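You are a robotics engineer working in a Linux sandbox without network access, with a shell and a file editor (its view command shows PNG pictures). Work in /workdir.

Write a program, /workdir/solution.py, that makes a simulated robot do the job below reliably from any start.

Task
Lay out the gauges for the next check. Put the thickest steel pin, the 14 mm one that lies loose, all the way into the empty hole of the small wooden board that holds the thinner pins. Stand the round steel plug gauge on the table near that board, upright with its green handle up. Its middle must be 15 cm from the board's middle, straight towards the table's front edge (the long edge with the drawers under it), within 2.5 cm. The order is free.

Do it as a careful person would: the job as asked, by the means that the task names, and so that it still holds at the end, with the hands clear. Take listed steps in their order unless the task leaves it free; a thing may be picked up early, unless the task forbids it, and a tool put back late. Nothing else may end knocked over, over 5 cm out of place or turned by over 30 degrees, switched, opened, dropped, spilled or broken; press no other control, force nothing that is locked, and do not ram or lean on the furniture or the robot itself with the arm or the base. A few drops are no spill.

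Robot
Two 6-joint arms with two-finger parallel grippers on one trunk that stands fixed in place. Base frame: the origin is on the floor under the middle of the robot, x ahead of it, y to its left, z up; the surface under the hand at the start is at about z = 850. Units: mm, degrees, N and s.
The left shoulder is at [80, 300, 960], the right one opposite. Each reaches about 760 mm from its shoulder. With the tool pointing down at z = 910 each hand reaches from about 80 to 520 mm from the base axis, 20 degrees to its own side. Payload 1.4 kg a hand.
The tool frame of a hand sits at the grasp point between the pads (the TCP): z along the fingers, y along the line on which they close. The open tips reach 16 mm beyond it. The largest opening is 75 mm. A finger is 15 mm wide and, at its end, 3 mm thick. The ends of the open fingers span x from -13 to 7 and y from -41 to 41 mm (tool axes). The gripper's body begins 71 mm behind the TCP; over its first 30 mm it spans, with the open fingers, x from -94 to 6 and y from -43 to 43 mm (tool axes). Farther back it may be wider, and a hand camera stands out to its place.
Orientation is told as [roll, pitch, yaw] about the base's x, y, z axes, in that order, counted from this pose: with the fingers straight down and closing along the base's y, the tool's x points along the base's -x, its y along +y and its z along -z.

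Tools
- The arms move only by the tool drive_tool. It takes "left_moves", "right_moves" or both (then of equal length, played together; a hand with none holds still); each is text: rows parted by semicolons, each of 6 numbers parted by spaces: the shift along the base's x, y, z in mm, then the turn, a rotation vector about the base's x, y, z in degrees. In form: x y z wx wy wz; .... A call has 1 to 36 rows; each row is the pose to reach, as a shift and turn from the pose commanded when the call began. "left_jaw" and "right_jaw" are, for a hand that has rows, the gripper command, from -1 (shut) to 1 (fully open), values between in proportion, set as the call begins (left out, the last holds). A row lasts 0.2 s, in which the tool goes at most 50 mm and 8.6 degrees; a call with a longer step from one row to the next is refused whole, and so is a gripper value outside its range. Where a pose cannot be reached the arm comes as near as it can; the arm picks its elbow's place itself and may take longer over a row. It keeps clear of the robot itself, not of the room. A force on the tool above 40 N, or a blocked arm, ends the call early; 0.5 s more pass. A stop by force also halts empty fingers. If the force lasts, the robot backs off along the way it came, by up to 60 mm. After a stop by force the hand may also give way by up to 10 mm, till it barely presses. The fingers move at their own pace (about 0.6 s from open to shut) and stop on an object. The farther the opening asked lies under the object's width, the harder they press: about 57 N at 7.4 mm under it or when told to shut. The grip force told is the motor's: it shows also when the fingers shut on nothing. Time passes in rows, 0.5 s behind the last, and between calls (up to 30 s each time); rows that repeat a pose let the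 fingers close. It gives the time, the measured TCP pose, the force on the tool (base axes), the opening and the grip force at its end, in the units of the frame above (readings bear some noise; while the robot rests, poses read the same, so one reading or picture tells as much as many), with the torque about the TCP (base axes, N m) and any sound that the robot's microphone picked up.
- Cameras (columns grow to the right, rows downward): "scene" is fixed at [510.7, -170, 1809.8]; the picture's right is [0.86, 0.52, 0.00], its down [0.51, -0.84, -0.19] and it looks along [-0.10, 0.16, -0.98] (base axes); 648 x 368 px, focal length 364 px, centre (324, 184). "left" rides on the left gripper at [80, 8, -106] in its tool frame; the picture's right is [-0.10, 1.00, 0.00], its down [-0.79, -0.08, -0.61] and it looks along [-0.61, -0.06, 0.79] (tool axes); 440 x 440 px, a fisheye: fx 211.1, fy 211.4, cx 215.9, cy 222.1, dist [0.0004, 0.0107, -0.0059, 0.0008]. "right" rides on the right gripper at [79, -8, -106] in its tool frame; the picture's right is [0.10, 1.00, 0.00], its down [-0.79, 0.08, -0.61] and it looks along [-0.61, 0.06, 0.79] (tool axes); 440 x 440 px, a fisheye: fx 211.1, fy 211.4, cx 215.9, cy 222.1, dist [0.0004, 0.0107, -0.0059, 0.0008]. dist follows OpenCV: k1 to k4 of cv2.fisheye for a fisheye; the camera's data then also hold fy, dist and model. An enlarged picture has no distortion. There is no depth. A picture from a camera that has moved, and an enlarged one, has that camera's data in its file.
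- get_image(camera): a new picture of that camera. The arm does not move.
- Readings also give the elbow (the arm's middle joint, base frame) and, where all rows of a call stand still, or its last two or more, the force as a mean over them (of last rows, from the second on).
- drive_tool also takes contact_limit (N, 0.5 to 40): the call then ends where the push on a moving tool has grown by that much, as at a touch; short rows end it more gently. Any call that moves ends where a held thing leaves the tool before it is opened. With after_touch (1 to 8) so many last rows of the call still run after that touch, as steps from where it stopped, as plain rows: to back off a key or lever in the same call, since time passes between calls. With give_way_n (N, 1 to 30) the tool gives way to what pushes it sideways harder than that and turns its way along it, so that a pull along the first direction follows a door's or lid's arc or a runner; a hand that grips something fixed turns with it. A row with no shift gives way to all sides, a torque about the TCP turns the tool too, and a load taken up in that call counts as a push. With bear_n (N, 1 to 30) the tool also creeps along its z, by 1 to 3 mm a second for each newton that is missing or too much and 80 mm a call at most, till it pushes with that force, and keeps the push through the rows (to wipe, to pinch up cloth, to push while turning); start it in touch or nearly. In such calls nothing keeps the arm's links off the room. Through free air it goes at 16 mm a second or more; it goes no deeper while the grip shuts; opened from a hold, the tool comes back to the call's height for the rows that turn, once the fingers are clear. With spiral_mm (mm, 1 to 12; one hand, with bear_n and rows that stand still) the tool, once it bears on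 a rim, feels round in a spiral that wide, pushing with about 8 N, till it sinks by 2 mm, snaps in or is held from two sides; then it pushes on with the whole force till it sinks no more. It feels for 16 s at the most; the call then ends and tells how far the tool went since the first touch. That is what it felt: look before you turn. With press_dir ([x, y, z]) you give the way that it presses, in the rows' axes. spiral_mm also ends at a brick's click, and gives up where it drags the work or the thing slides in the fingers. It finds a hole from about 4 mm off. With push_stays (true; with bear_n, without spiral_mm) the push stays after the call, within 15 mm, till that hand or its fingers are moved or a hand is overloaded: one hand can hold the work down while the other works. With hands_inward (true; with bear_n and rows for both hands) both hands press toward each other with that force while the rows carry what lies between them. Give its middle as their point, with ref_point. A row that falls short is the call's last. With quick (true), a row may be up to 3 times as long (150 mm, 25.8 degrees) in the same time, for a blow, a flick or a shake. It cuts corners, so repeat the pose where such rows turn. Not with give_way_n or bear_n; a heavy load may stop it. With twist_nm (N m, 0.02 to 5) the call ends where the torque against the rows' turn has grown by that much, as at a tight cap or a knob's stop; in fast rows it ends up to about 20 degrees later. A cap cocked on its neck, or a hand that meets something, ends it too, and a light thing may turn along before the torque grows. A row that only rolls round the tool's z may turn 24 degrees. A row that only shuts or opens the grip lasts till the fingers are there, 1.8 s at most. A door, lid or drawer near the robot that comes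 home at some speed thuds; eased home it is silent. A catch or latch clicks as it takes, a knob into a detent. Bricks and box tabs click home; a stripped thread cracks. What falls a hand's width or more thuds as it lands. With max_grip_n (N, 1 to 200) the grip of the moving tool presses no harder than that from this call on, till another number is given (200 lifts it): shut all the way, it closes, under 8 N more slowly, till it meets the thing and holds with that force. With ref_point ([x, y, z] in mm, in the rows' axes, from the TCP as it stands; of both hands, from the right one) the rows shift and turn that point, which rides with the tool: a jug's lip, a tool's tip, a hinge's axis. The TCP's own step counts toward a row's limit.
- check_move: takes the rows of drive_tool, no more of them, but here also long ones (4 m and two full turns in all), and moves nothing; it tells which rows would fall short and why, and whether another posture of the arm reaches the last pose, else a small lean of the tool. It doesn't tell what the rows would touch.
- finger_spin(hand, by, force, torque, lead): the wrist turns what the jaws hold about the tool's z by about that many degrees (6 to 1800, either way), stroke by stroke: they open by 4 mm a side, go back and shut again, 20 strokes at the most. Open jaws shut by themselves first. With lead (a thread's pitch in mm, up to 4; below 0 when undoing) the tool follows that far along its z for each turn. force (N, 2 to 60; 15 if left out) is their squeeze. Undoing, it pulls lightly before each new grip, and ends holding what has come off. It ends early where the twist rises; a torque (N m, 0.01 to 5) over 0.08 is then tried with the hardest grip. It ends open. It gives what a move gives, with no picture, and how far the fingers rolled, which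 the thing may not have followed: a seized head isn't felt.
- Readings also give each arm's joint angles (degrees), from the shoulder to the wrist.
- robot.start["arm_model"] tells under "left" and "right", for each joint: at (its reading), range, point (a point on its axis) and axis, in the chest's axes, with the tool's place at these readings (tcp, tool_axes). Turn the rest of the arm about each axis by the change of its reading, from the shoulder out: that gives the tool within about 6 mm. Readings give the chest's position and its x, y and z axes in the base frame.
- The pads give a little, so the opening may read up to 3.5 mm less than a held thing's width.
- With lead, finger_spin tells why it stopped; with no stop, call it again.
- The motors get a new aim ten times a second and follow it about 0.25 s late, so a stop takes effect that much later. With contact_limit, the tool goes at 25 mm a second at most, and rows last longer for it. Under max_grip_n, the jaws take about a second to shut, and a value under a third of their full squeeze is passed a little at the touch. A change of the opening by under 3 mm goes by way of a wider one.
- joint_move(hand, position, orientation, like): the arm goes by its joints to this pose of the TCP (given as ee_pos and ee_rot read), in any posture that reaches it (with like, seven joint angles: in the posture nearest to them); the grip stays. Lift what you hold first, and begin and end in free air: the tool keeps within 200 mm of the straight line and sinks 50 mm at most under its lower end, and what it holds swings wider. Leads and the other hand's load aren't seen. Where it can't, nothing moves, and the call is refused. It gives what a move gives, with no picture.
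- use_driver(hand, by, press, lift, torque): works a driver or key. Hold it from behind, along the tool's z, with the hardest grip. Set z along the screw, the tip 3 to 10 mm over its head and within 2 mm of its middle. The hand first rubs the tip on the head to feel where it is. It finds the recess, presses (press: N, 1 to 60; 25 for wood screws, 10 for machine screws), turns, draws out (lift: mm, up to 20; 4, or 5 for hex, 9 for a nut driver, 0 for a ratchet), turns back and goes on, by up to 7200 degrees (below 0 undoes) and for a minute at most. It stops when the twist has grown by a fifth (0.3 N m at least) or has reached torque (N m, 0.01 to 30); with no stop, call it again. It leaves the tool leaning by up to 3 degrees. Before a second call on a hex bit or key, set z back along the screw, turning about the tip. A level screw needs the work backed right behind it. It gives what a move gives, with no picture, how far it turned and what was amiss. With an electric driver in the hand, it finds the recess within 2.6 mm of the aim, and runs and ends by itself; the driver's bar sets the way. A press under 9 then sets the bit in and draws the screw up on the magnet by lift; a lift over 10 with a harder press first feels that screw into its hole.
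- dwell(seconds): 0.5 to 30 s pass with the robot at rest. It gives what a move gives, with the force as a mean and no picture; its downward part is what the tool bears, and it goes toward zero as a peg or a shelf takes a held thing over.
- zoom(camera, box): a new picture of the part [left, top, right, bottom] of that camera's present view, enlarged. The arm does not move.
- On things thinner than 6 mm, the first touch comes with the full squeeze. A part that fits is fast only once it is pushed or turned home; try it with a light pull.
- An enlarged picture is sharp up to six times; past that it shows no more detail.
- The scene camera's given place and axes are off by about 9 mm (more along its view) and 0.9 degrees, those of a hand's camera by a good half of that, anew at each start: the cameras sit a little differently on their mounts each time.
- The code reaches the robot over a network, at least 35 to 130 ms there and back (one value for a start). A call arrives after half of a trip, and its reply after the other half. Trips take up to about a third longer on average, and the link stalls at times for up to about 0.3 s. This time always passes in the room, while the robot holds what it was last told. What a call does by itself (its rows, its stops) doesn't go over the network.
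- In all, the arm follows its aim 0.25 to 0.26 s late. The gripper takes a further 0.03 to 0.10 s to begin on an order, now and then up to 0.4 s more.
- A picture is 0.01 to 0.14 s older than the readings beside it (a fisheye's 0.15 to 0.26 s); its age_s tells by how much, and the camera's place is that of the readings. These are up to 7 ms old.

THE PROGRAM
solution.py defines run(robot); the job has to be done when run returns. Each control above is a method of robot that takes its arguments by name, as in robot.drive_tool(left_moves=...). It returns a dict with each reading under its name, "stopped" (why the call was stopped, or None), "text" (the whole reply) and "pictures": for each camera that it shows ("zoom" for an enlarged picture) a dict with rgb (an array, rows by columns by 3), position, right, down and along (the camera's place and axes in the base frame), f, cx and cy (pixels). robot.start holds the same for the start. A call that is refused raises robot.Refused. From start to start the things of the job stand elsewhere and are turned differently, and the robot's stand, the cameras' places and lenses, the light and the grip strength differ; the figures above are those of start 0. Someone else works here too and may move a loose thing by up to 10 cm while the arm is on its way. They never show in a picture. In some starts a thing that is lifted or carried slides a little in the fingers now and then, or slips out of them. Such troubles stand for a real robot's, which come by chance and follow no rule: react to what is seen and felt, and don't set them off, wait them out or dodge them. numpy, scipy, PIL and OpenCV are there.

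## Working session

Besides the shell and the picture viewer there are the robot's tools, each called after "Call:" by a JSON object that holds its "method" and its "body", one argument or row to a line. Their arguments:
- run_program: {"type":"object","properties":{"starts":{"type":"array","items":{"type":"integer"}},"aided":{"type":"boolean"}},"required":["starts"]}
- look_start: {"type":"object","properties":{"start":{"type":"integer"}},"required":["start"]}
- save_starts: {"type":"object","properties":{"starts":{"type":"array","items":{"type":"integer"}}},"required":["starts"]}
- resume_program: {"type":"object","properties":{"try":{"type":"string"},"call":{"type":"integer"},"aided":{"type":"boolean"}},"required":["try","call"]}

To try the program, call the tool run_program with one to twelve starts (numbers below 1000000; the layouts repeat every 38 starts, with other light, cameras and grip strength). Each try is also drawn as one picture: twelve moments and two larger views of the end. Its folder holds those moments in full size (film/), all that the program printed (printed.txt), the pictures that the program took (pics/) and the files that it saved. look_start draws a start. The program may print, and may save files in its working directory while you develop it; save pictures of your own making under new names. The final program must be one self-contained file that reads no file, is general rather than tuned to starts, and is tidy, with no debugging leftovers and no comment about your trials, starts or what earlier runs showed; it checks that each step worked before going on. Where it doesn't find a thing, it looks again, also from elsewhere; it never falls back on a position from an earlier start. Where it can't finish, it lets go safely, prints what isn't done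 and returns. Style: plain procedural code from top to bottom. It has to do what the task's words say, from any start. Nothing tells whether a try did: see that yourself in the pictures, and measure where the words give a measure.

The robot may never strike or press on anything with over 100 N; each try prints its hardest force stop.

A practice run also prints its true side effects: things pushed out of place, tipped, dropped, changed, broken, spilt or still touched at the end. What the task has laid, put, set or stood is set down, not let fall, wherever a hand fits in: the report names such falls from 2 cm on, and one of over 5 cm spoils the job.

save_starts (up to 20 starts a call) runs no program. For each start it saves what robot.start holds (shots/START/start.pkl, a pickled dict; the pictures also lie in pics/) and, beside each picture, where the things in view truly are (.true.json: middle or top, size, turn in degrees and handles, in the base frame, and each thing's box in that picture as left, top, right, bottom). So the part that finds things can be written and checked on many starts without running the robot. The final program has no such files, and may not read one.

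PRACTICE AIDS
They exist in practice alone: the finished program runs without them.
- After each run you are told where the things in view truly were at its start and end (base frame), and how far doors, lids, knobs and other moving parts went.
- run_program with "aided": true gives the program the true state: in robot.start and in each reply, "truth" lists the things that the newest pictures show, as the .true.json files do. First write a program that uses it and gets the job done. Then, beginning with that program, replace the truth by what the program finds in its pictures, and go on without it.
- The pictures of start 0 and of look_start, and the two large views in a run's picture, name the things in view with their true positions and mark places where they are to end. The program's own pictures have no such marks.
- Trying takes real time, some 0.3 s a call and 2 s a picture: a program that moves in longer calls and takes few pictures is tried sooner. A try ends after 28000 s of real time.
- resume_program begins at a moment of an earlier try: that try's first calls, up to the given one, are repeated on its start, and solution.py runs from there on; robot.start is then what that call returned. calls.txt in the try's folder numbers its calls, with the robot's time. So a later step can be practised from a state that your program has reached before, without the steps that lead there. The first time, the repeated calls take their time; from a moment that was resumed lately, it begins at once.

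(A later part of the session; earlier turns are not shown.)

Call:
{"method": "run_program", "body": {
  "starts": [5001,5004,5007,5010,5013,5016,5019,5022,5025,5028,5031,5034]
}}

```text
start 5001: the program ran to its end; ended at 162 s after 94 calls; force stops 0; side effects: none; picture: runs/038_start5001/film.png
truly, at the start (base frame, mm): pin gauge middle [485.0, 150.0, 857.0], turned -90.0 degrees; 14 mm hole top [680.0, -34.0, 858.0], turned -90.0 degrees; plug gauge middle [518.0, -44.0, 912.0], turned -179.0 degrees; loading table top [740.0, 271.0, 850.0], turned -90.0 degrees; tool holder middle [430.0, -505.0, 937.0], turned -90.0 degrees; tool holder rack middle [535.0, -505.0, 881.0], turned 0.0 degrees; tool holder middle [570.0, -505.0, 945.0], turned -90.0 degrees; tool holder middle [640.0, -505.0, 949.0], turned -90.0 degrees; right table drawer middle [532.0, -60.0, 726.0], slid to 0.0 (shut 0.0, open 320.0); pin gauge middle [680.0, 94.0, 893.0], turned -90.0 degrees; left table drawer middle [532.0, 590.0, 726.0], slid to 0.0 (shut 0.0, open 320.0); pin gauge middle [680.0, 62.0, 893.0], turned -90.0 degrees; pin gauge middle [680.0, 30.0, 893.0], turned -90.0 degrees; pin gauge block middle [680.0, 30.0, 865.0], turned -90.0 degrees; pin gauge middle [680.0, -2.0, 893.0], turned -90.0 degrees
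truly, at the end (base frame, mm): pin gauge middle [676.0, -34.0, 893.0], turned -17.0 degrees; 14 mm hole top [676.0, -34.0, 858.0], turned -92.0 degrees; plug gauge middle [525.0, 30.0, 912.0], turned -170.0 degrees; loading table top [740.0, 271.0, 850.0], turned -90.0 degrees; tool holder middle [430.0, -505.0, 937.0], turned -90.0 degrees; tool holder middle [570.0, -505.0, 945.0], turned -90.0 degrees; tool holder rack middle [535.0, -505.0, 881.0], turned 0.0 degrees; tool holder middle [640.0, -505.0, 949.0], turned -90.0 degrees
truly, parts that move: right table drawer slides from 0 (shut) to 320 (open) mm: 0 at the start, 0 to 0 on the way, 0 at the end; left table drawer slides from 0 (shut) to 320 (open) mm: 0 at the start, 0 to 0 on the way, 0 at the end

start 5004: the program ran to its end; ended at 161 s after 92 calls; force stops 0; side effects: none; picture: runs/038_start5004/film.png
truly, at the start (base frame, mm): pin gauge middle [385.0, 150.0, 857.0], turned -90.0 degrees; 14 mm hole top [580.0, -34.0, 858.0], turned -90.0 degrees; plug gauge middle [441.0, -35.0, 912.0], turned 111.0 degrees; loading table top [640.0, 271.0, 850.0], turned -90.0 degrees; tool holder rack middle [435.0, -505.0, 881.0], turned 0.0 degrees; tool holder middle [330.0, -505.0, 937.0], turned -90.0 degrees; tool holder middle [470.0, -505.0, 945.0], turned -90.0 degrees; tool holder middle [540.0, -505.0, 949.0], turned -90.0 degrees; pin gauge middle [580.0, 94.0, 893.0], turned -90.0 degrees; right table drawer middle [432.0, -60.0, 726.0], slid to 0.0 (shut 0.0, open 320.0); pin gauge middle [580.0, 62.0, 893.0], turned -90.0 degrees; pin gauge middle [580.0, 30.0, 893.0], turned -90.0 degrees; pin gauge block middle [580.0, 30.0, 865.0], turned -90.0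 degrees; left table drawer middle [432.0, 590.0, 726.0], slid to 0.0 (shut 0.0, open 320.0); pin gauge middle [580.0, -2.0, 893.0], turned -90.0 degrees; bronze sleeve middle [775.0, -350.0, 877.0], turned -70.0 degrees
truly, at the end (base frame, mm): pin gauge middle [574.0, -37.0, 893.0], turned -9.0 degrees; 14 mm hole top [573.0, -37.0, 858.0], turned -92.0 degrees; plug gauge middle [427.0, 30.0, 912.0], turned 109.0 degrees; loading table top [640.0, 271.0, 850.0], turned -90.0 degrees; tool holder middle [330.0, -505.0, 937.0], turned -90.0 degrees; tool holder middle [470.0, -505.0, 945.0], turned -90.0 degrees; tool holder rack middle [435.0, -505.0, 881.0], turned 0.0 degrees; tool holder middle [540.0, -505.0, 949.0], turned -90.0 degrees; pin gauge middle [579.0, 91.0, 893.0], turned -92.0 degrees
truly, parts that move: right table drawer slides from 0 (shut) to 320 (open) mm: 0 at the start, 0 to 0 on the way, 0 at the end; left table drawer slides from 0 (shut) to 320 (open) mm: 0 at the start, 0 to 0 on the way, 0 at the end

start 5007: the program ran to its end; ended at 189 s after 111 calls; force stops 0; side effects: none; picture: runs/038_start5007/film.png
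truly, at the start (base frame, mm): pin gauge middle [385.0, 150.0, 857.0], turned -90.0 degrees; 14 mm hole top [580.0, -34.0, 858.0], turned -90.0 degrees; plug gauge middle [448.0, -271.0, 912.0], turned 122.0 degrees; loading table top [640.0, 271.0, 850.0], turned -90.0 degrees; tool holder middle [330.0, -505.0, 937.0], turned -90.0 degrees; tool holder rack middle [435.0, -505.0, 881.0], turned 0.0 degrees; tool holder middle [470.0, -505.0, 945.0], turned -90.0 degrees; pin gauge middle [580.0, 94.0, 893.0], turned -90.0 degrees; pin gauge middle [580.0, 62.0, 893.0], turned -90.0 degrees; tool holder middle [540.0, -505.0, 949.0], turned -90.0 degrees; right table drawer middle [432.0, -60.0, 726.0], slid to 0.0 (shut 0.0, open 320.0); pin gauge middle [580.0, 30.0, 893.0], turned -90.0 degrees; pin gauge block middle [580.0, 30.0, 865.0], turned -90.0 degrees; left table drawer middle [432.0, 590.0, 726.0], slid to 0.0 (shut 0.0, open 320.0); pin gauge middle [580.0, -2.0, 893.0], turned -90.0 degrees; parts tray middle [687.0, 625.0, 867.0], turned -90.0 degrees
truly, at the end (base frame, mm): pin gauge middle [574.0, -36.0, 893.0], turned 125.0 degrees; 14 mm hole top [574.0, -36.0, 858.0], turned -92.0 degrees; plug gauge middle [432.0, 32.0, 912.0], turned 156.0 degrees; loading table top [640.0, 271.0, 850.0], turned -90.0 degrees; tool holder middle [330.0, -505.0, 937.0], turned -90.0 degrees; tool holder middle [470.0, -505.0, 945.0], turned -90.0 degrees; tool holder rack middle [435.0, -505.0, 881.0], turned 0.0 degrees; tool holder middle [540.0, -505.0, 949.0], turned -90.0 degrees; pin gauge middle [579.0, 92.0, 893.0], turned -92.0 degrees
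truly, parts that move: right table drawer slides from 0 (shut) to 320 (open) mm: 0 at the start, 0 to 0 on the way, 0 at the end; left table drawer slides from 0 (shut) to 320 (open) mm: 0 at the start, 0 to 0 on the way, 0 at the end

start 5010: the program ran to its end; ended at 166 s after 105 calls; force stops 0; side effects: none; picture: runs/038_start5010/film.png
truly, at the start (base frame, mm): pin gauge middle [485.0, 150.0, 857.0], turned -90.0 degrees; 14 mm hole top [680.0, -34.0, 858.0], turned -90.0 degrees; plug gauge middle [526.0, -257.0, 912.0], turned -73.0 degrees; loading table top [740.0, 271.0, 850.0], turned -90.0 degrees; tool holder middle [430.0, -505.0, 937.0], turned -90.0 degrees; tool holder rack middle [535.0, -505.0, 881.0], turned 0.0 degrees; tool holder middle [570.0, -505.0, 945.0], turned -90.0 degrees; tool holder middle [640.0, -505.0, 949.0], turned -90.0 degrees; right table drawer middle [532.0, -60.0, 726.0], slid to 0.0 (shut 0.0, open 320.0); pin gauge middle [680.0, 94.0, 893.0], turned -90.0 degrees; left table drawer middle [532.0, 590.0, 726.0], slid to 0.0 (shut 0.0, open 320.0); pin gauge middle [680.0, 62.0, 893.0], turned -90.0 degrees; pin gauge middle [680.0, 30.0, 893.0], turned -90.0 degrees; pin gauge block middle [680.0, 30.0, 865.0], turned -90.0 degrees; pin gauge middle [680.0, -2.0, 893.0], turned -90.0 degrees
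truly, at the end (base frame, mm): pin gauge middle [676.0, -37.0, 893.0], turned -23.0 degrees; 14 mm hole top [676.0, -37.0, 858.0], turned -92.0 degrees; plug gauge middle [522.0, 26.0, 912.0], turned -35.0 degrees; loading table top [740.0, 271.0, 850.0], turned -90.0 degrees; tool holder middle [430.0, -505.0, 937.0], turned -90.0 degrees; tool holder middle [570.0, -505.0, 945.0], turned -90.0 degrees; tool holder rack middle [535.0, -505.0, 881.0], turned 0.0 degrees; tool holder middle [640.0, -505.0, 949.0], turned -90.0 degrees
truly, parts that move: right table drawer slides from 0 (shut) to 320 (open) mm: 0 at the start, 0 to 0 on the way, 0 at the end; left table drawer slides from 0 (shut) to 320 (open) mm: 0 at the start, 0 to 0 on the way, 0 at the end

start 5013: the program ran to its end; ended at 177 s after 105 calls; force stops 0; side effects: none; picture: runs/038_start5013/film.png
truly, at the start (base frame, mm): pin gauge middle [435.0, 150.0, 857.0], turned -90.0 degrees; 14 mm hole top [630.0, -34.0, 858.0], turned -90.0 degrees; plug gauge middle [553.0, -165.0, 912.0], turned -180.0 degrees; loading table top [690.0, 271.0, 850.0], turned -90.0 degrees; tool holder middle [380.0, -505.0, 937.0], turned -90.0 degrees; tool holder rack middle [485.0, -505.0, 881.0], turned 0.0 degrees; tool holder middle [520.0, -505.0, 945.0], turned -90.0 degrees; tool holder middle [590.0, -505.0, 949.0], turned -90.0 degrees; right table drawer middle [482.0, -60.0, 726.0], slid to 0.0 (shut 0.0, open 320.0); pin gauge middle [630.0, 94.0, 893.0], turned -90.0 degrees; pin gauge middle [630.0, 62.0, 893.0], turned -90.0 degrees; left table drawer middle [482.0, 590.0, 726.0], slid to 0.0 (shut 0.0, open 320.0); pin gauge middle [630.0, 30.0, 893.0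], turned -90.0 degrees; pin gauge block middle [630.0, 30.0, 865.0], turned -90.0 degrees; pin gauge middle [630.0, -2.0, 893.0], turned -90.0 degrees; bronze sleeve middle [825.0, -350.0, 877.0], turned -70.0 degrees
truly, at the end (base frame, mm): pin gauge middle [626.0, -37.0, 893.0], turned -19.0 degrees; 14 mm hole top [626.0, -37.0, 858.0], turned -91.0 degrees; plug gauge middle [479.0, 28.0, 912.0], turned -163.0 degrees; loading table top [690.0, 271.0, 850.0], turned -90.0 degrees; tool holder middle [380.0, -505.0, 937.0], turned -90.0 degrees; tool holder middle [520.0, -505.0, 945.0], turned -90.0 degrees; tool holder rack middle [485.0, -505.0, 881.0], turned 0.0 degrees; tool holder middle [590.0, -505.0, 949.0], turned -90.0 degrees
truly, parts that move: right table drawer slides from 0 (shut) to 320 (open) mm: 0 at the start, 0 to 0 on the way, 0 at the end; left table drawer slides from 0 (shut) to 320 (open) mm: 0 at the start, 0 to 0 on the way, 0 at the end; cycle start button slides from 0 (shut) to 4 (open) mm: -0 at the start, -0 to -0 on the way, -0 at the end

start 5016: the program ran to its end; ended at 153 s after 92 calls; force stops 0; side effects: none; picture: runs/038_start5016/film.png
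truly, at the start (base frame, mm): pin gauge middle [435.0, 150.0, 857.0], turned -90.0 degrees; 14 mm hole top [630.0, -34.0, 858.0], turned -90.0 degrees; plug gauge middle [583.0, -250.0, 912.0], turned 21.0 degrees; loading table top [690.0, 271.0, 850.0], turned -90.0 degrees; tool holder middle [380.0, -505.0, 937.0], turned -90.0 degrees; tool holder rack middle [485.0, -505.0, 881.0], turned 0.0 degrees; tool holder middle [520.0, -505.0, 945.0], turned -90.0 degrees; tool holder middle [590.0, -505.0, 949.0], turned -90.0 degrees; right table drawer middle [482.0, -60.0, 726.0], slid to 0.0 (shut 0.0, open 320.0); pin gauge middle [630.0, 94.0, 893.0], turned -90.0 degrees; pin gauge middle [630.0, 62.0, 893.0], turned -90.0 degrees; left table drawer middle [482.0, 590.0, 726.0], slid to 0.0 (shut 0.0, open 320.0); pin gauge middle [630.0, 30.0, 893.0], turned -90.0 degrees; pin gauge block middle [630.0, 30.0, 865.0], turned -90.0 degrees; pin gauge middle [630.0, -2.0, 893.0], turned -90.0 degrees; bronze sleeve middle [825.0, -350.0, 877.0], turned -70.0 degrees
truly, at the end (base frame, mm): pin gauge middle [625.0, -37.0, 893.0], turned 6.0 degrees; 14 mm hole top [625.0, -37.0, 858.0], turned -92.0 degrees; plug gauge middle [478.0, 31.0, 912.0], turned 61.0 degrees; loading table top [690.0, 271.0, 850.0], turned -90.0 degrees; tool holder middle [380.0, -505.0, 937.0], turned -90.0 degrees; tool holder middle [520.0, -505.0, 945.0], turned -90.0 degrees; tool holder rack middle [485.0, -505.0, 881.0], turned 0.0 degrees; tool holder middle [590.0, -505.0, 949.0], turned -90.0 degrees
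truly, parts that move: right table drawer slides from 0 (shut) to 320 (open) mm: 0 at the start, 0 to 0 on the way, 0 at the end; left table drawer slides from 0 (shut) to 320 (open) mm: 0 at the start, 0 to 0 on the way, 0 at the end; cycle start button slides from 0 (shut) to 4 (open) mm: -0 at the start, -0 to -0 on the way, -0 at the end

start 5019: the program ran to its end; ended at 188 s after 116 calls; force stops 0; side effects: none; picture: runs/038_start5019/film.png
truly, at the start (base frame, mm): pin gauge middle [435.0, 200.0, 857.0], turned -90.0 degrees; 14 mm hole top [630.0, 16.0, 858.0], turned -90.0 degrees; plug gauge middle [540.0, -11.0, 912.0], turned 6.0 degrees; loading table top [690.0, 321.0, 850.0], turned -90.0 degrees; tool holder middle [380.0, -455.0, 937.0], turned -90.0 degrees; tool holder rack middle [485.0, -455.0, 881.0], turned 0.0 degrees; tool holder middle [520.0, -455.0, 945.0], turned -90.0 degrees; tool holder middle [590.0, -455.0, 949.0], turned -90.0 degrees; pin gauge middle [630.0, 144.0, 893.0], turned -90.0 degrees; pin gauge middle [630.0, 112.0, 893.0], turned -90.0 degrees; pin gauge middle [630.0, 80.0, 893.0], turned -90.0 degrees; pin gauge block middle [630.0, 80.0, 865.0], turned -90.0 degrees; pin gauge middle [630.0, 48.0, 893.0], turned -90.0 degrees; right table drawer middle [482.0, -10.0, 726.0], slid to 0.0 (shut 0.0, open 320.0); left table drawer middle [482.0, 640.0, 726.0], slid to 0.0 (shut 0.0, open 320.0); bronze sleeve middle [825.0, -300.0, 877.0], turned -70.0 degrees
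truly, at the end (base frame, mm): pin gauge middle [624.0, 14.0, 893.0], turned -16.0 degrees; 14 mm hole top [624.0, 14.0, 858.0], turned -92.0 degrees; plug gauge middle [476.0, 82.0, 912.0], turned 18.0 degrees; loading table top [690.0, 321.0, 850.0], turned -90.0 degrees; tool holder middle [380.0, -455.0, 937.0], turned -90.0 degrees; tool holder middle [520.0, -455.0, 945.0], turned -90.0 degrees; tool holder rack middle [485.0, -455.0, 881.0], turned 0.0 degrees; tool holder middle [590.0, -455.0, 949.0], turned -90.0 degrees
truly, parts that move: right table drawer slides from 0 (shut) to 320 (open) mm: 0 at the start, 0 to 0 on the way, 0 at the end; left table drawer slides from 0 (shut) to 320 (open) mm: 0 at the start, 0 to 0 on the way, 0 at the end

start 5022: the program ran to its end; ended at 193 s after 132 calls; force stops 0; side effects: none; picture: runs/038_start5022/film.png
truly, at the start (base frame, mm): pin gauge middle [485.0, 150.0, 857.0], turned -90.0 degrees; 14 mm hole top [680.0, -34.0, 858.0], turned -90.0 degrees; plug gauge middle [526.0, -71.0, 912.0], turned -43.0 degrees; loading table top [740.0, 271.0, 850.0], turned -90.0 degrees; tool holder middle [430.0, -505.0, 937.0], turned -90.0 degrees; tool holder rack middle [535.0, -505.0, 881.0], turned 0.0 degrees; tool holder middle [570.0, -505.0, 945.0], turned -90.0 degrees; tool holder middle [640.0, -505.0, 949.0], turned -90.0 degrees; right table drawer middle [532.0, -60.0, 726.0], slid to 0.0 (shut 0.0, open 320.0); pin gauge middle [680.0, 94.0, 893.0], turned -90.0 degrees; left table drawer middle [532.0, 590.0, 726.0], slid to 0.0 (shut 0.0, open 320.0); pin gauge middle [680.0, 62.0, 893.0], turned -90.0 degrees; pin gauge middle [680.0, 30.0, 893.0],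 turned -90.0 degrees; pin gauge block middle [680.0, 30.0, 865.0], turned -90.0 degrees; pin gauge middle [680.0, -2.0, 893.0], turned -90.0 degrees
truly, at the end (base frame, mm): pin gauge middle [677.0, -36.0, 893.0], turned -12.0 degrees; 14 mm hole top [676.0, -36.0, 858.0], turned -91.0 degrees; plug gauge middle [528.0, 37.0, 912.0], turned -40.0 degrees; loading table top [740.0, 271.0, 850.0], turned -90.0 degrees; tool holder middle [430.0, -505.0, 937.0], turned -90.0 degrees; tool holder middle [570.0, -505.0, 945.0], turned -90.0 degrees; tool holder rack middle [535.0, -505.0, 881.0], turned 0.0 degrees; tool holder middle [640.0, -505.0, 949.0], turned -90.0 degrees
truly, parts that move: right table drawer slides from 0 (shut) to 320 (open) mm: 0 at the start, 0 to 0 on the way, 0 at the end; left table drawer slides from 0 (shut) to 320 (open) mm: 0 at the start, 0 to 0 on the way, 0 at the end

start 5025: the program ran to its end; ended at 267 s after 152 calls; force stops 0; side effects: none; picture: runs/038_start5025/film.png
truly, at the start (base frame, mm): pin gauge middle [435.0, 200.0, 857.0], turned -90.0 degrees; 14 mm hole top [630.0, 16.0, 858.0], turned -90.0 degrees; plug gauge middle [451.0, -105.0, 912.0], turned 84.0 degrees; loading table top [690.0, 321.0, 850.0], turned -90.0 degrees; tool holder middle [380.0, -455.0, 937.0], turned -90.0 degrees; tool holder rack middle [485.0, -455.0, 881.0], turned 0.0 degrees; tool holder middle [520.0, -455.0, 945.0], turned -90.0 degrees; tool holder middle [590.0, -455.0, 949.0], turned -90.0 degrees; pin gauge middle [630.0, 144.0, 893.0], turned -90.0 degrees; pin gauge middle [630.0, 112.0, 893.0], turned -90.0 degrees; pin gauge middle [630.0, 80.0, 893.0], turned -90.0 degrees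; pin gauge block middle [630.0, 80.0, 865.0], turned -90.0 degrees; right table drawer middle [482.0, -10.0, 726.0], slid to 0.0 (shut 0.0, open 320.0); pin gauge middle [630.0, 48.0, 893.0], turned -90.0 degrees; left table drawer middle [482.0, 640.0, 726.0], slid to 0.0 (shut 0.0, open 320.0); bronze sleeve middle [825.0, -300.0, 877.0], turned -70.0 degrees
truly, at the end (base frame, mm): pin gauge middle [626.0, 13.0, 893.0], turned 35.0 degrees; 14 mm hole top [626.0, 13.0, 858.0], turned -92.0 degrees; plug gauge middle [483.0, 86.0, 912.0], turned 109.0 degrees; loading table top [690.0, 321.0, 850.0], turned -90.0 degrees; tool holder middle [380.0, -455.0, 937.0], turned -90.0 degrees; tool holder middle [520.0, -455.0, 945.0], turned -90.0 degrees; tool holder rack middle [485.0, -455.0, 881.0], turned 0.0 degrees; tool holder middle [590.0, -455.0, 949.0], turned -90.0 degrees; pin gauge middle [629.0, 141.0, 893.0], turned -92.0 degrees
truly, parts that move: right table drawer slides from 0 (shut) to 320 (open) mm: 0 at the start, 0 to 0 on the way, 0 at the end; left table drawer slides from 0 (shut) to 320 (open) mm: 0 at the start, 0 to 0 on the way, 0 at the end

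start 5028: the program ran to its end; ended at 187 s after 114 calls; force stops 0; side effects: none; picture: runs/038_start5028/film.png
truly, at the start (base frame, mm): pin gauge middle [435.0, 100.0, 857.0], turned -90.0 degrees; 14 mm hole top [630.0, -84.0, 858.0], turned -90.0 degrees; plug gauge middle [491.0, -216.0, 912.0], turned 116.0 degrees; loading table top [690.0, 221.0, 850.0], turned -90.0 degrees; right table drawer middle [482.0, -110.0, 726.0], slid to 0.0 (shut 0.0, open 320.0); tool holder rack middle [485.0, -555.0, 881.0], turned 0.0 degrees; tool holder middle [520.0, -555.0, 945.0], turned -90.0 degrees; left table drawer middle [482.0, 540.0, 726.0], slid to 0.0 (shut 0.0, open 320.0); tool holder middle [590.0, -555.0, 949.0], turned -90.0 degrees; pin gauge middle [630.0, -52.0, 893.0], turned -90.0 degrees; pin gauge middle [630.0, 44.0, 893.0], turned -90.0 degrees; pin gauge middle [630.0, -20.0, 893.0], turned -90.0 degrees; pin gauge block middle [630.0, -20.0, 865.0], turned -90.0 degrees; pin gauge middle [630.0, 12.0, 893.0], turned -90.0 degrees; bronze sleeve middle [830.0, -310.0, 877.0], turned -90.0 degrees; bronze sleeve middle [825.0, -400.0, 877.0], turned -70.0 degrees
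truly, at the end (base frame, mm): pin gauge middle [625.0, -84.0, 893.0], turned -19.0 degrees; 14 mm hole top [625.0, -84.0, 858.0], turned -92.0 degrees; plug gauge middle [482.0, -25.0, 912.0], turned 147.0 degrees; loading table top [690.0, 221.0, 850.0], turned -90.0 degrees; tool holder middle [380.0, -555.0, 937.0], turned -90.0 degrees; tool holder middle [520.0, -555.0, 945.0], turned -90.0 degrees; tool holder rack middle [485.0, -555.0, 881.0], turned 0.0 degrees; tool holder middle [590.0, -555.0, 949.0], turned -90.0 degrees; left table drawer middle [482.0, 540.0, 726.0], slid to 0.0 (shut 0.0, open 320.0)
truly, parts that move: right table drawer slides from 0 (shut) to 320 (open) mm: 0 at the start, 0 to 0 on the way, 0 at the end; left table drawer slides from 0 (shut) to 320 (open) mm: 0 at the start, 0 to 0 on the way, 0 at the end

start 5031: the program ran to its end; ended at 257 s after 152 calls; force stops 0; side effects: none; picture: runs/038_start5031/film.png
truly, at the start (base frame, mm): pin gauge middle [435.0, 150.0, 857.0], turned -90.0 degrees; 14 mm hole top [630.0, -34.0, 858.0], turned -90.0 degrees; plug gauge middle [553.0, -247.0, 912.0], turned -66.0 degrees; loading table top [690.0, 271.0, 850.0], turned -90.0 degrees; tool holder middle [380.0, -505.0, 937.0], turned -90.0 degrees; tool holder rack middle [485.0, -505.0, 881.0], turned 0.0 degrees; tool holder middle [520.0, -505.0, 945.0], turned -90.0 degrees; tool holder middle [590.0, -505.0, 949.0], turned -90.0 degrees; right table drawer middle [482.0, -60.0, 726.0], slid to 0.0 (shut 0.0, open 320.0); pin gauge middle [630.0, 94.0, 893.0], turned -90.0 degrees; pin gauge middle [630.0, 62.0, 893.0], turned -90.0 degrees; left table drawer middle [482.0,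 590.0, 726.0], slid to 0.0 (shut 0.0, open 320.0); pin gauge middle [630.0, 30.0, 893.0], turned -90.0 degrees; pin gauge block middle [630.0, 30.0, 865.0], turned -90.0 degrees; pin gauge middle [630.0, -2.0, 893.0], turned -90.0 degrees; bronze sleeve middle [825.0, -350.0, 877.0], turned -70.0 degrees
truly, at the end (base frame, mm): pin gauge middle [629.0, -34.0, 893.0], turned -111.0 degrees; 14 mm hole top [629.0, -34.0, 858.0], turned -90.0 degrees; plug gauge middle [480.0, 34.0, 912.0], turned -28.0 degrees; loading table top [690.0, 271.0, 850.0], turned -90.0 degrees; tool holder middle [380.0, -505.0, 937.0], turned -90.0 degrees; tool holder middle [520.0, -505.0, 945.0], turned -90.0 degrees; tool holder rack middle [485.0, -505.0, 881.0], turned 0.0 degrees; tool holder middle [590.0, -505.0, 949.0], turned -90.0 degrees
truly, parts that move: right table drawer slides from 0 (shut) to 320 (open) mm: 0 at the start, 0 to 0 on the way, 0 at the end; left table drawer slides from 0 (shut) to 320 (open) mm: 0 at the start, 0 to 0 on the way, 0 at the end

start 5034: the program ran to its end; ended at 154 s after 92 calls; force stops 0; side effects: none; picture: runs/038_start5034/film.png
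truly, at the start (base frame, mm): pin gauge middle [435.0, 150.0, 857.0], turned -90.0 degrees; 14 mm hole top [630.0, -34.0, 858.0], turned -90.0 degrees; plug gauge middle [537.0, -194.0, 912.0], turned -156.0 degrees; loading table top [690.0, 271.0, 850.0], turned -90.0 degrees; tool holder middle [380.0, -505.0, 937.0], turned -90.0 degrees; tool holder rack middle [485.0, -505.0, 881.0], turned 0.0 degrees; tool holder middle [520.0, -505.0, 945.0], turned -90.0 degrees; tool holder middle [590.0, -505.0, 949.0], turned -90.0 degrees; right table drawer middle [482.0, -60.0, 726.0], slid to 0.0 (shut 0.0, open 320.0); pin gauge middle [630.0, 94.0, 893.0], turned -90.0 degrees; pin gauge middle [630.0, 62.0, 893.0], turned -90.0 degrees; left table drawer middle [482.0, 590.0, 726.0], slid to 0.0 (shut 0.0, open 320.0); pin gauge middle [630.0, 30.0, 893.0], turned -90.0 degrees; pin gauge block middle [630.0, 30.0, 865.0], turned -90.0 degrees; pin gauge middle [630.0, -2.0, 893.0], turned -90.0 degrees; bronze sleeve middle [825.0, -350.0, 877.0], turned -70.0 degrees
truly, at the end (base frame, mm): pin gauge middle [626.0, -36.0, 893.0], turned -38.0 degrees; 14 mm hole top [626.0, -36.0, 858.0], turned -91.0 degrees; plug gauge middle [481.0, 29.0, 912.0], turned -122.0 degrees; loading table top [690.0, 271.0, 850.0], turned -90.0 degrees; tool holder middle [380.0, -505.0, 937.0], turned -90.0 degrees; tool holder middle [520.0, -505.0, 945.0], turned -90.0 degrees; tool holder rack middle [485.0, -505.0, 881.0], turned 0.0 degrees; tool holder middle [590.0, -505.0, 949.0], turned -90.0 degrees
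truly, parts that move: right table drawer slides from 0 (shut) to 320 (open) mm: 0 at the start, 0 to 0 on the way, 0 at the end; left table drawer slides from 0 (shut) to 320 (open) mm: 0 at the start, 0 to 0 on the way, 0 at the end
```

```bash
cd /workdir; wc -c runs/038*/printed.txt | head -13; head -c 900 runs/038_start5031/calls.txt; echo; for d in runs/038*; do echo "$d $(grep -ci 'stop\|left the tool\|thud' $d/calls.txt)"; done; cmp solution.py runs/038_start5031/solution.py && echo same
```

```text
0 runs/038_start5001/printed.txt
0 runs/038_start5004/printed.txt
0 runs/038_start5007/printed.txt
0 runs/038_start5010/printed.txt
0 runs/038_start5013/printed.txt
0 runs/038_start5016/printed.txt
0 runs/038_start5019/printed.txt
0 runs/038_start5022/printed.txt
0 runs/038_start5025/printed.txt
0 runs/038_start5028/printed.txt
0 runs/038_start5031/printed.txt
0 runs/038_start5034/printed.txt
0 total
1 1.1 s dwell
2 1.3 s zoom
3 3.0 s dwell
4 3.1 s zoom
5 8.6 s drive_tool
6 13.9 s drive_tool
7 14.0 s get_image
8 14.2 s zoom
9 14.9 s zoom
10 15.7 s zoom
11 16.5 s zoom
12 17.2 s zoom
13 18.4 s zoom
14 19.1 s zoom
15 22.4 s drive_tool
16 23.5 s dwell
17 23.7 s zoom
18 26.4 s drive_tool
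19 29.1 s drive_tool
20 29.2 s get_image
21 29.4 s zoom
22 30.2 s zoom
23 30.9 s zoom
24 31.7 s zoom
25 32.5 s zoom
26 33.6 s zoom
27 34.2 s zoom
28 37.5 s drive_tool
29 38.6 s dwell
30 38.8 s zoom
31 42.1 s drive_tool
32 43.3 s dwell
33 43.4 s zoom
34 46.1 s drive_tool
35 47.3 s dwell
36 47.4 s zoom
37 49.3 s drive_tool
38 55.4 s drive_tool
39 56.6 s drive_tool
40 58.7 s drive_tool
41 64.4 s drive_tool
42 64.6 s get_image
43 64.7 s zoom
44 65.6 s zoom
45 66.3 s zoom
46 67.1 s zoom
47 68.0 s zoom
48 69.1 s zoom
49 69.7 s zoom
50 72.8 s drive_tool
51 75.5 s drive_tool
52 76.6 s dwell
53 76.8 s zoom
54 80.9
runs/038_start5001 0
runs/038_start5004 0
runs/038_start5007 0
runs/038_start5010 0
runs/038_start5013 0
runs/038_start5016 0
runs/038_start5019 0
runs/038_start5022 0
runs/038_start5025 0
runs/038_start5028 0
runs/038_start5031 0
runs/038_start5034 0
same
```

View /workdir/runs/038_start5031/film.png

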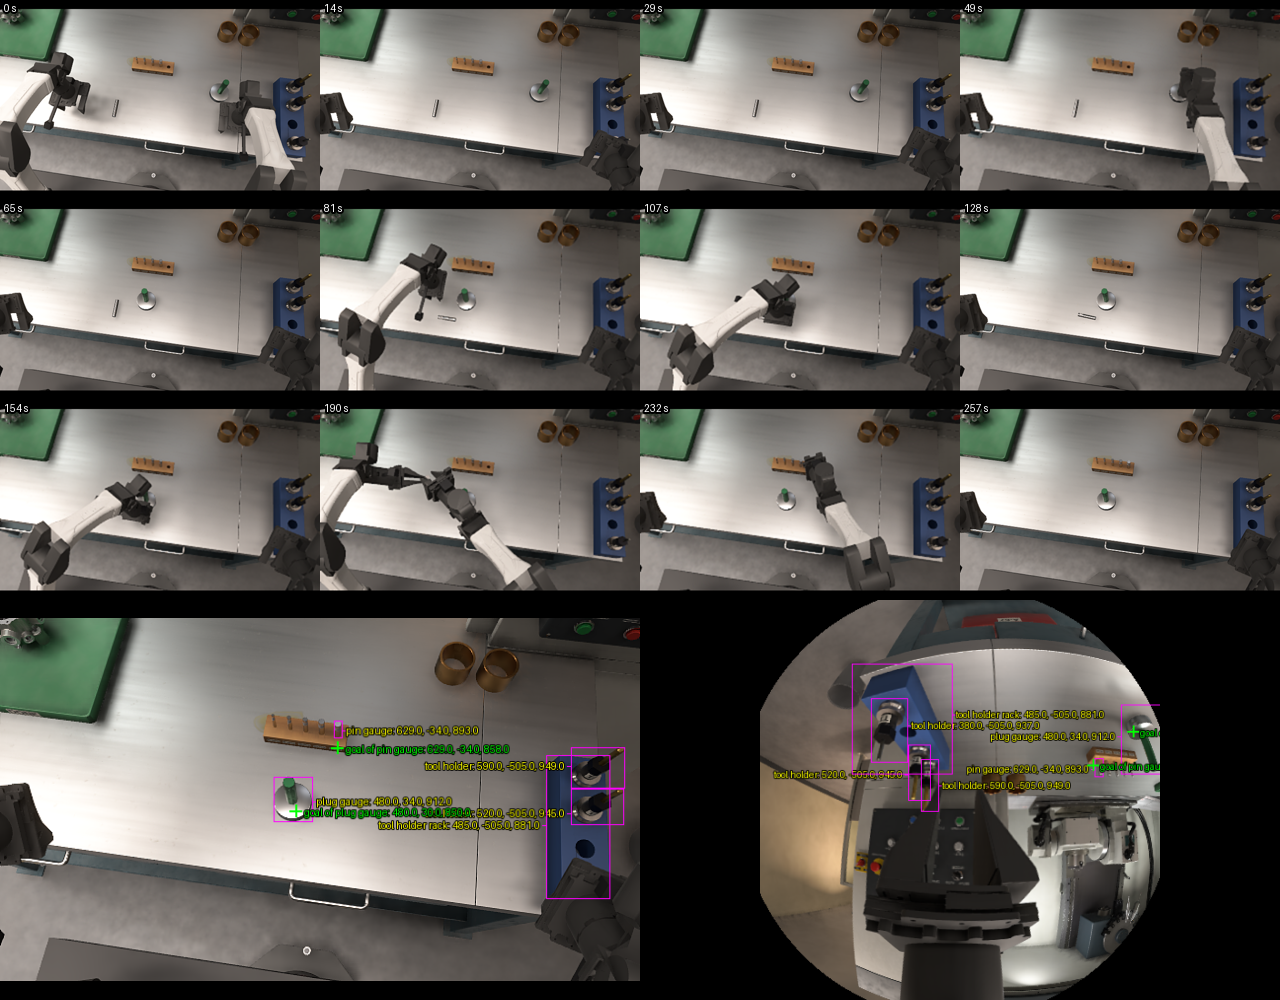

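```bash
cd /workdir; cat > dev/rounds.py <<'E'
# per round of a clean try: L = look by a hand, numbers = seconds of each drive call
import glob,sys
for d in sorted(glob.glob('/workdir/runs/'+sys.argv[1])):
    C=[l.split() for l in open(d+'/calls.txt')]; R=[]; t=0
    for n,s,_,name,*rest in C:
        s=float(s)
        if name=='get_image': R.append(['#'+n])
        elif R and name=='dwell': R[-1].append('L')
        elif R and name=='drive_tool': R[-1].append('%.1f'%(s-t))
        t=s
    print(d[14:],len(R)-1,'rounds')
    if len(R)>3 or len(C)>100:
        for r in R[:-1]: print('    ',' '.join(r[:19]),'...%d'%len(r) if len(r)>19 else '')
E
python3 dev/rounds.py "038*"
```

```text
038_start5001 2 rounds
038_start5004 2 rounds
038_start5007 3 rounds
     #7 2.3 L 3.3 L 2.6 L 1.9 6.2 2.1 2.1 5.4 
     #26 3.0 2.6 L 4.0 L 6.2 
     #40 3.7 2.6 L 3.9 L 2.7 L 2.5 1.1 2.6 8.0 2.8 6.3 L 2.0 L 2.4 L ...46
038_start5010 2 rounds
     #7 2.8 L 3.0 L 2.3 L 1.8 6.0 1.2 2.0 5.8 
     #33 3.5 2.6 L 4.2 L 2.7 L 1.9 0.9 2.4 8.0 2.2 6.8 L 2.0 L 2.4 L ...44
038_start5013 3 rounds
     #7 3.5 L 3.2 L 2.6 3.6 
     #20 4.3 L 3.1 L 2.6 L 2.0 6.1 1.8 2.0 5.6 
     #39 3.3 2.6 L 3.8 L 2.7 L 2.0 1.0 2.4 7.9 2.4 6.4 L 2.0 L 2.8 L ...44
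038_start5016 2 rounds
038_start5019 3 rounds
     #7 4.5 L 3.4 L 2.6 L 1.8 4.3 1.1 2.0 6.0 
     #27 2.6 2.7 L 3.9 L 2.7 L 1.9 0.9 2.5 1.0 5.2 
     #48 2.8 2.6 L 4.0 L 2.4 L 1.9 1.0 2.3 7.9 2.4 6.8 L 2.0 L 2.5 L ...44
038_start5022 3 rounds
     #7 4.0 L 2.6 3.6 
     #22 4.8 L 3.1 L 2.6 L 1.8 4.0 1.6 1.9 5.9 
     #46 3.4 2.8 L 3.8 L 2.5 L 1.8 1.0 2.4 7.8 2.0 6.6 L 2.0 L 2.8 L ...52
038_start5025 4 rounds
     #7 3.5 L 3.2 L 2.3 L 2.2 3.2 1.4 1.8 4.6 
     #26 3.4 L 3.5 L 2.6 L 1.8 5.0 1.1 2.0 6.0 
     #45 2.7 2.6 L 3.9 L 2.7 L 1.8 1.0 2.2 8.0 2.5 7.0 L 1.9 L 7.6 7.0 ...23
     #77 2.4 2.6 L 4.0 L 2.7 L 1.8 1.0 2.4 8.0 3.0 6.8 L 1.8 L 2.6 L ...50
038_start5028 3 rounds
     #7 2.9 L 3.4 L 2.5 3.1 
     #20 2.2 L 3.3 L 2.4 L 1.9 5.6 1.7 2.0 5.3 
     #39 3.6 2.7 L 4.0 L 2.7 L 1.9 1.0 2.5 7.9 2.4 6.1 L 2.0 L 2.5 L ...50
038_start5031 5 rounds
     #7 3.3 L 2.7 2.7 
     #20 3.3 L 3.3 L 2.7 L 1.9 6.1 1.2 2.1 5.7 
     #42 3.1 2.7 L 4.1 L 6.4 
     #58 5.8 2.6 L 3.8 L 2.7 L 1.9 1.1 2.2 1.5 7.9 1.1 
     #82 6.0 2.6 L 4.1 L 2.8 L 2.0 1.1 2.3 9.6 6.9 6.2 L 1.8 L 2.4 L ...44
038_start5034 2 rounds
```

```bash
cd /workdir; sed -n 58,77p runs/038_start5025/calls.txt | tr '\n' ';'; ls runs/038_start5025/pics/*.png | xargs -n1 basename | tr '\n' ' '
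```

```text
58 89.9 s dwell;59 90.0 s zoom;60 91.8 s drive_tool;61 92.8 s drive_tool;62 95.0 s drive_tool;63 103.0 s drive_tool;64 105.5 s drive_tool;65 112.5 s drive_tool;66 113.6 s dwell;67 113.7 s zoom;68 115.6 s drive_tool;69 116.6 s dwell;70 116.7 s zoom;71 124.3 s drive_tool;72 131.3 s drive_tool;73 135.6 s drive_tool;74 136.6 s drive_tool;75 140.2 s drive_tool;76 144.6 s drive_tool;77 144.6 s get_image;000_left.png 000_right.png 000_scene.png 002_zoom.png 004_zoom.png 009_scene.png 010_zoom.png 011_zoom.png 012_zoom.png 013_zoom.png 017_zoom.png 021_zoom.png 024_zoom.png 032_scene.png 033_zoom.png 034_zoom.png 035_zoom.png 036_zoom.png 040_zoom.png 044_zoom.png 047_zoom.png 056_scene.png 057_zoom.png 058_zoom.png 059_zoom.png 060_zoom.png 065_zoom.png 069_zoom.png 072_zoom.png 083_zoom.png 086_zoom.png 096_scene.png 097_zoom.png 098_zoom.png 099_zoom.png 100_zoom.png 105_zoom.png 108_zoom.png 112_zoom.png 122_zoom.png 125_zoom.png 128_zoom.png 132_zoom.png 135_zoom.png 138_zoom.png 142_zoom.png 149_zoom.png 151_zoom.png 155_zoom.png 157_zoom.png 161_zoom.png 163_zoom.png 169_zoom.png 173_zoom.png 175_zoom.png 179_scene.png 180_zoom.png 181_zoom.png 
```

View /workdir/runs/038_start5025/film.png

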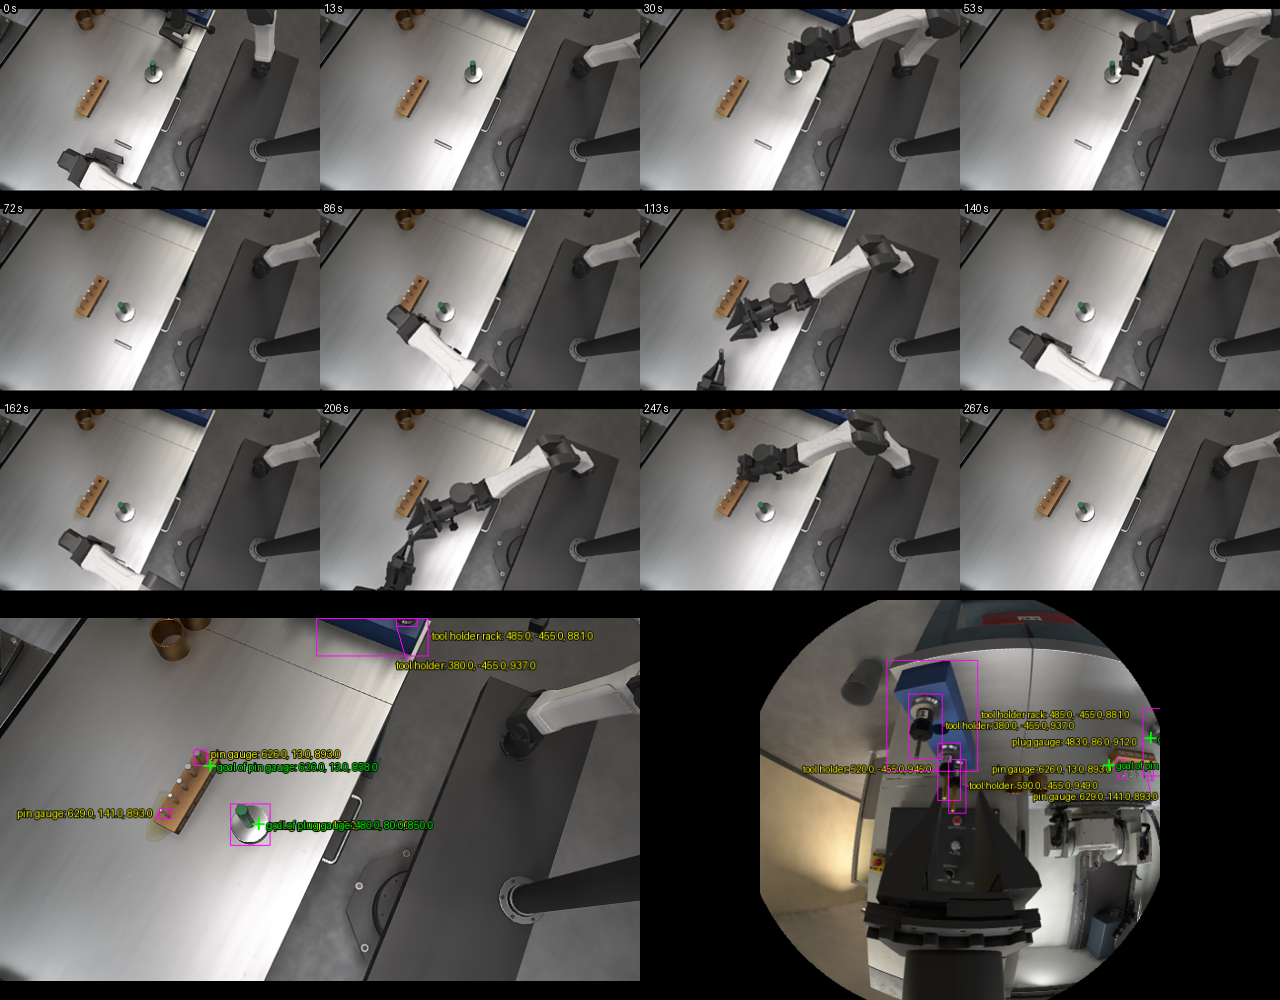

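```bash
cd /workdir && cmp solution.py dev/solution_038.py && echo same && wc -l solution.py && python3 -c "import ast;ast.parse(open('solution.py').read());print('parses')" && grep -nE "open\(|truth|pickle|imwrite|\.save\(" solution.py; ls runs | tail -15; ls runs/038_start5025/pics | sed -n 1,200p | grep -E "^0(7[5-9]|8|9)" 
```

```text
same
1082 solution.py
parses
036_start4010
037_start3026
037_start4010
038_start5001
038_start5004
038_start5007
038_start5010
038_start5013
038_start5016
038_start5019
038_start5022
038_start5025
038_start5028
038_start5031
038_start5034
083_zoom.json
083_zoom.png
086_zoom.json
086_zoom.png
096_scene.json
096_scene.png
097_zoom.json
097_zoom.png
098_zoom.json
098_zoom.png
099_zoom.json
099_zoom.png
```

View /workdir/runs/038_start5025/pics/086_zoom.png

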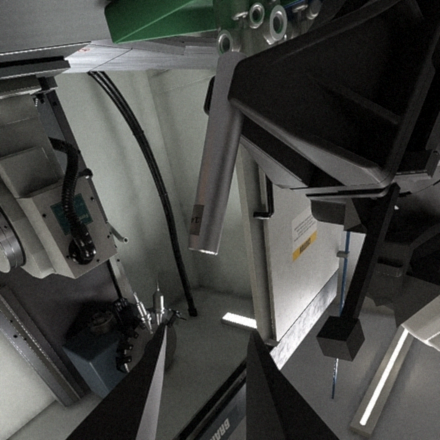

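```bash
cd /workdir && sed -n 1,60p dev/digest.py; PYTHONPATH=dev python3 dev/digest.py "038*" 2>&1 | tail -60; ls runs/038_start5025; wc -c runs/038*/printed.txt
```

```text
# digest.py runs : one short paragraph a run
import sys,glob,pickle,re,numpy as np,collections
np.set_printoptions(precision=1,suppress=True,linewidth=200)
for d in sorted(sum((glob.glob('/workdir/runs/'+r) for r in sys.argv[1].split(',')),[]),key=lambda d:(d.split('/')[-1][:3],int(d.split('start')[-1]))):
    F=pickle.load(open(d+'/fits.pkl','rb')); N=open(d+'/notes.txt').read().split('\n'); S=collections.defaultdict(list)
    for f in F: S[f['caller'][:7]+':'+f['name'][:-8]].append(f['seen'])
    print('==',d.split('/')[-1],' '.join('%s %d-%d'%(k,100*min(v),100*max(v)) for k,v in S.items()))
    ev=[]
    for l in N:
        w=l.split()
        if len(w)<2: continue
        if w[1]=='ROUND': ev.append('R%s%s'%(w[0],re.sub(r'\.\d*','',re.search(r'\[.*?\]',l).group()).replace('  ',' ')))
        if w[1]=='grip': ev.append('grip'+re.sub(r'array|\s','',l[l.index('grip')+4:]))
        if w[1] in('STOPPED','REACH','SOUND','REFUSED','LAY'): ev.append('!!'+l[:95].strip())
        if w[1]=='STAYED': ev.append('S'+w[2][0]+re.sub(r'\.\d*','',l[l.index('['):]).replace('  ',' '))
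        if w[1]=='offset': ev.append('o%.0f'%np.linalg.norm(np.array(re.search(r'\[(.*?)\]',l).group(1).split(),float)))
        if w[1]=='tip-hole': ev.append('t'+','.join('%.0f'%float(x) for x in re.search(r'\[(.*?)\]',l).group(1).split())); held=l[l.index('held'):]
        if w[1]=='LABEL': ev.append('L'+' '.join(w[2:4] if w[2]=='down' else w[2:3]))
        if w[1]=='TRUE' and ' pin ' in l: tilt=re.search(r'pin \[.*?\] yaw \S+ tilt (\d+)',l).group(1)
        if w[1]=='END': ev.append(l[4:]+' '+globals().get('held','')+' TILT '+globals().get('tilt',''))
        if 'Error' in l: ev.append('!!'+l)
    t=' '.join(ev); print('   ',t if len(t)<1100 else t[:800]+' ... '+t[-250:])
Traceback (most recent call last):
  File "/workdir/dev/digest.py", line 5, in <module>
    F=pickle.load(open(d+'/fits.pkl','rb')); N=open(d+'/notes.txt').read().split('\n'); S=collections.defaultdict(list)
                  ~~~~^^^^^^^^^^^^^^^^^^^^
FileNotFoundError: [Errno 2] No such file or directory: '/workdir/runs/038_start5001/fits.pkl'
calls.txt
film
film.png
pics
printed.txt
solution.py
0 runs/038_start5001/printed.txt
0 runs/038_start5004/printed.txt
0 runs/038_start5007/printed.txt
0 runs/038_start5010/printed.txt
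0 runs/038_start5013/printed.txt
0 runs/038_start5016/printed.txt
0 runs/038_start5019/printed.txt
0 runs/038_start5022/printed.txt
0 runs/038_start5025/printed.txt
0 runs/038_start5028/printed.txt
0 runs/038_start5031/printed.txt
0 runs/038_start5034/printed.txt
0 total
```

```bash
cd /workdir && python3 dev/rounds.py "038*" 2>&1 | tail -80
```

```text
038_start5001 2 rounds
038_start5004 2 rounds
038_start5007 3 rounds
     #7 2.3 L 3.3 L 2.6 L 1.9 6.2 2.1 2.1 5.4 
     #26 3.0 2.6 L 4.0 L 6.2 
     #40 3.7 2.6 L 3.9 L 2.7 L 2.5 1.1 2.6 8.0 2.8 6.3 L 2.0 L 2.4 L ...46
038_start5010 2 rounds
     #7 2.8 L 3.0 L 2.3 L 1.8 6.0 1.2 2.0 5.8 
     #33 3.5 2.6 L 4.2 L 2.7 L 1.9 0.9 2.4 8.0 2.2 6.8 L 2.0 L 2.4 L ...44
038_start5013 3 rounds
     #7 3.5 L 3.2 L 2.6 3.6 
     #20 4.3 L 3.1 L 2.6 L 2.0 6.1 1.8 2.0 5.6 
     #39 3.3 2.6 L 3.8 L 2.7 L 2.0 1.0 2.4 7.9 2.4 6.4 L 2.0 L 2.8 L ...44
038_start5016 2 rounds
038_start5019 3 rounds
     #7 4.5 L 3.4 L 2.6 L 1.8 4.3 1.1 2.0 6.0 
     #27 2.6 2.7 L 3.9 L 2.7 L 1.9 0.9 2.5 1.0 5.2 
     #48 2.8 2.6 L 4.0 L 2.4 L 1.9 1.0 2.3 7.9 2.4 6.8 L 2.0 L 2.5 L ...44
038_start5022 3 rounds
     #7 4.0 L 2.6 3.6 
     #22 4.8 L 3.1 L 2.6 L 1.8 4.0 1.6 1.9 5.9 
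     #46 3.4 2.8 L 3.8 L 2.5 L 1.8 1.0 2.4 7.8 2.0 6.6 L 2.0 L 2.8 L ...52
038_start5025 4 rounds
     #7 3.5 L 3.2 L 2.3 L 2.2 3.2 1.4 1.8 4.6 
     #26 3.4 L 3.5 L 2.6 L 1.8 5.0 1.1 2.0 6.0 
     #45 2.7 2.6 L 3.9 L 2.7 L 1.8 1.0 2.2 8.0 2.5 7.0 L 1.9 L 7.6 7.0 ...23
     #77 2.4 2.6 L 4.0 L 2.7 L 1.8 1.0 2.4 8.0 3.0 6.8 L 1.8 L 2.6 L ...50
038_start5028 3 rounds
     #7 2.9 L 3.4 L 2.5 3.1 
     #20 2.2 L 3.3 L 2.4 L 1.9 5.6 1.7 2.0 5.3 
     #39 3.6 2.7 L 4.0 L 2.7 L 1.9 1.0 2.5 7.9 2.4 6.1 L 2.0 L 2.5 L ...50
038_start5031 5 rounds
     #7 3.3 L 2.7 2.7 
     #20 3.3 L 3.3 L 2.7 L 1.9 6.1 1.2 2.1 5.7 
     #42 3.1 2.7 L 4.1 L 6.4 
     #58 5.8 2.6 L 3.8 L 2.7 L 1.9 1.1 2.2 1.5 7.9 1.1 
     #82 6.0 2.6 L 4.1 L 2.8 L 2.0 1.1 2.3 9.6 6.9 6.2 L 1.8 L 2.4 L ...44
038_start5034 2 rounds
```

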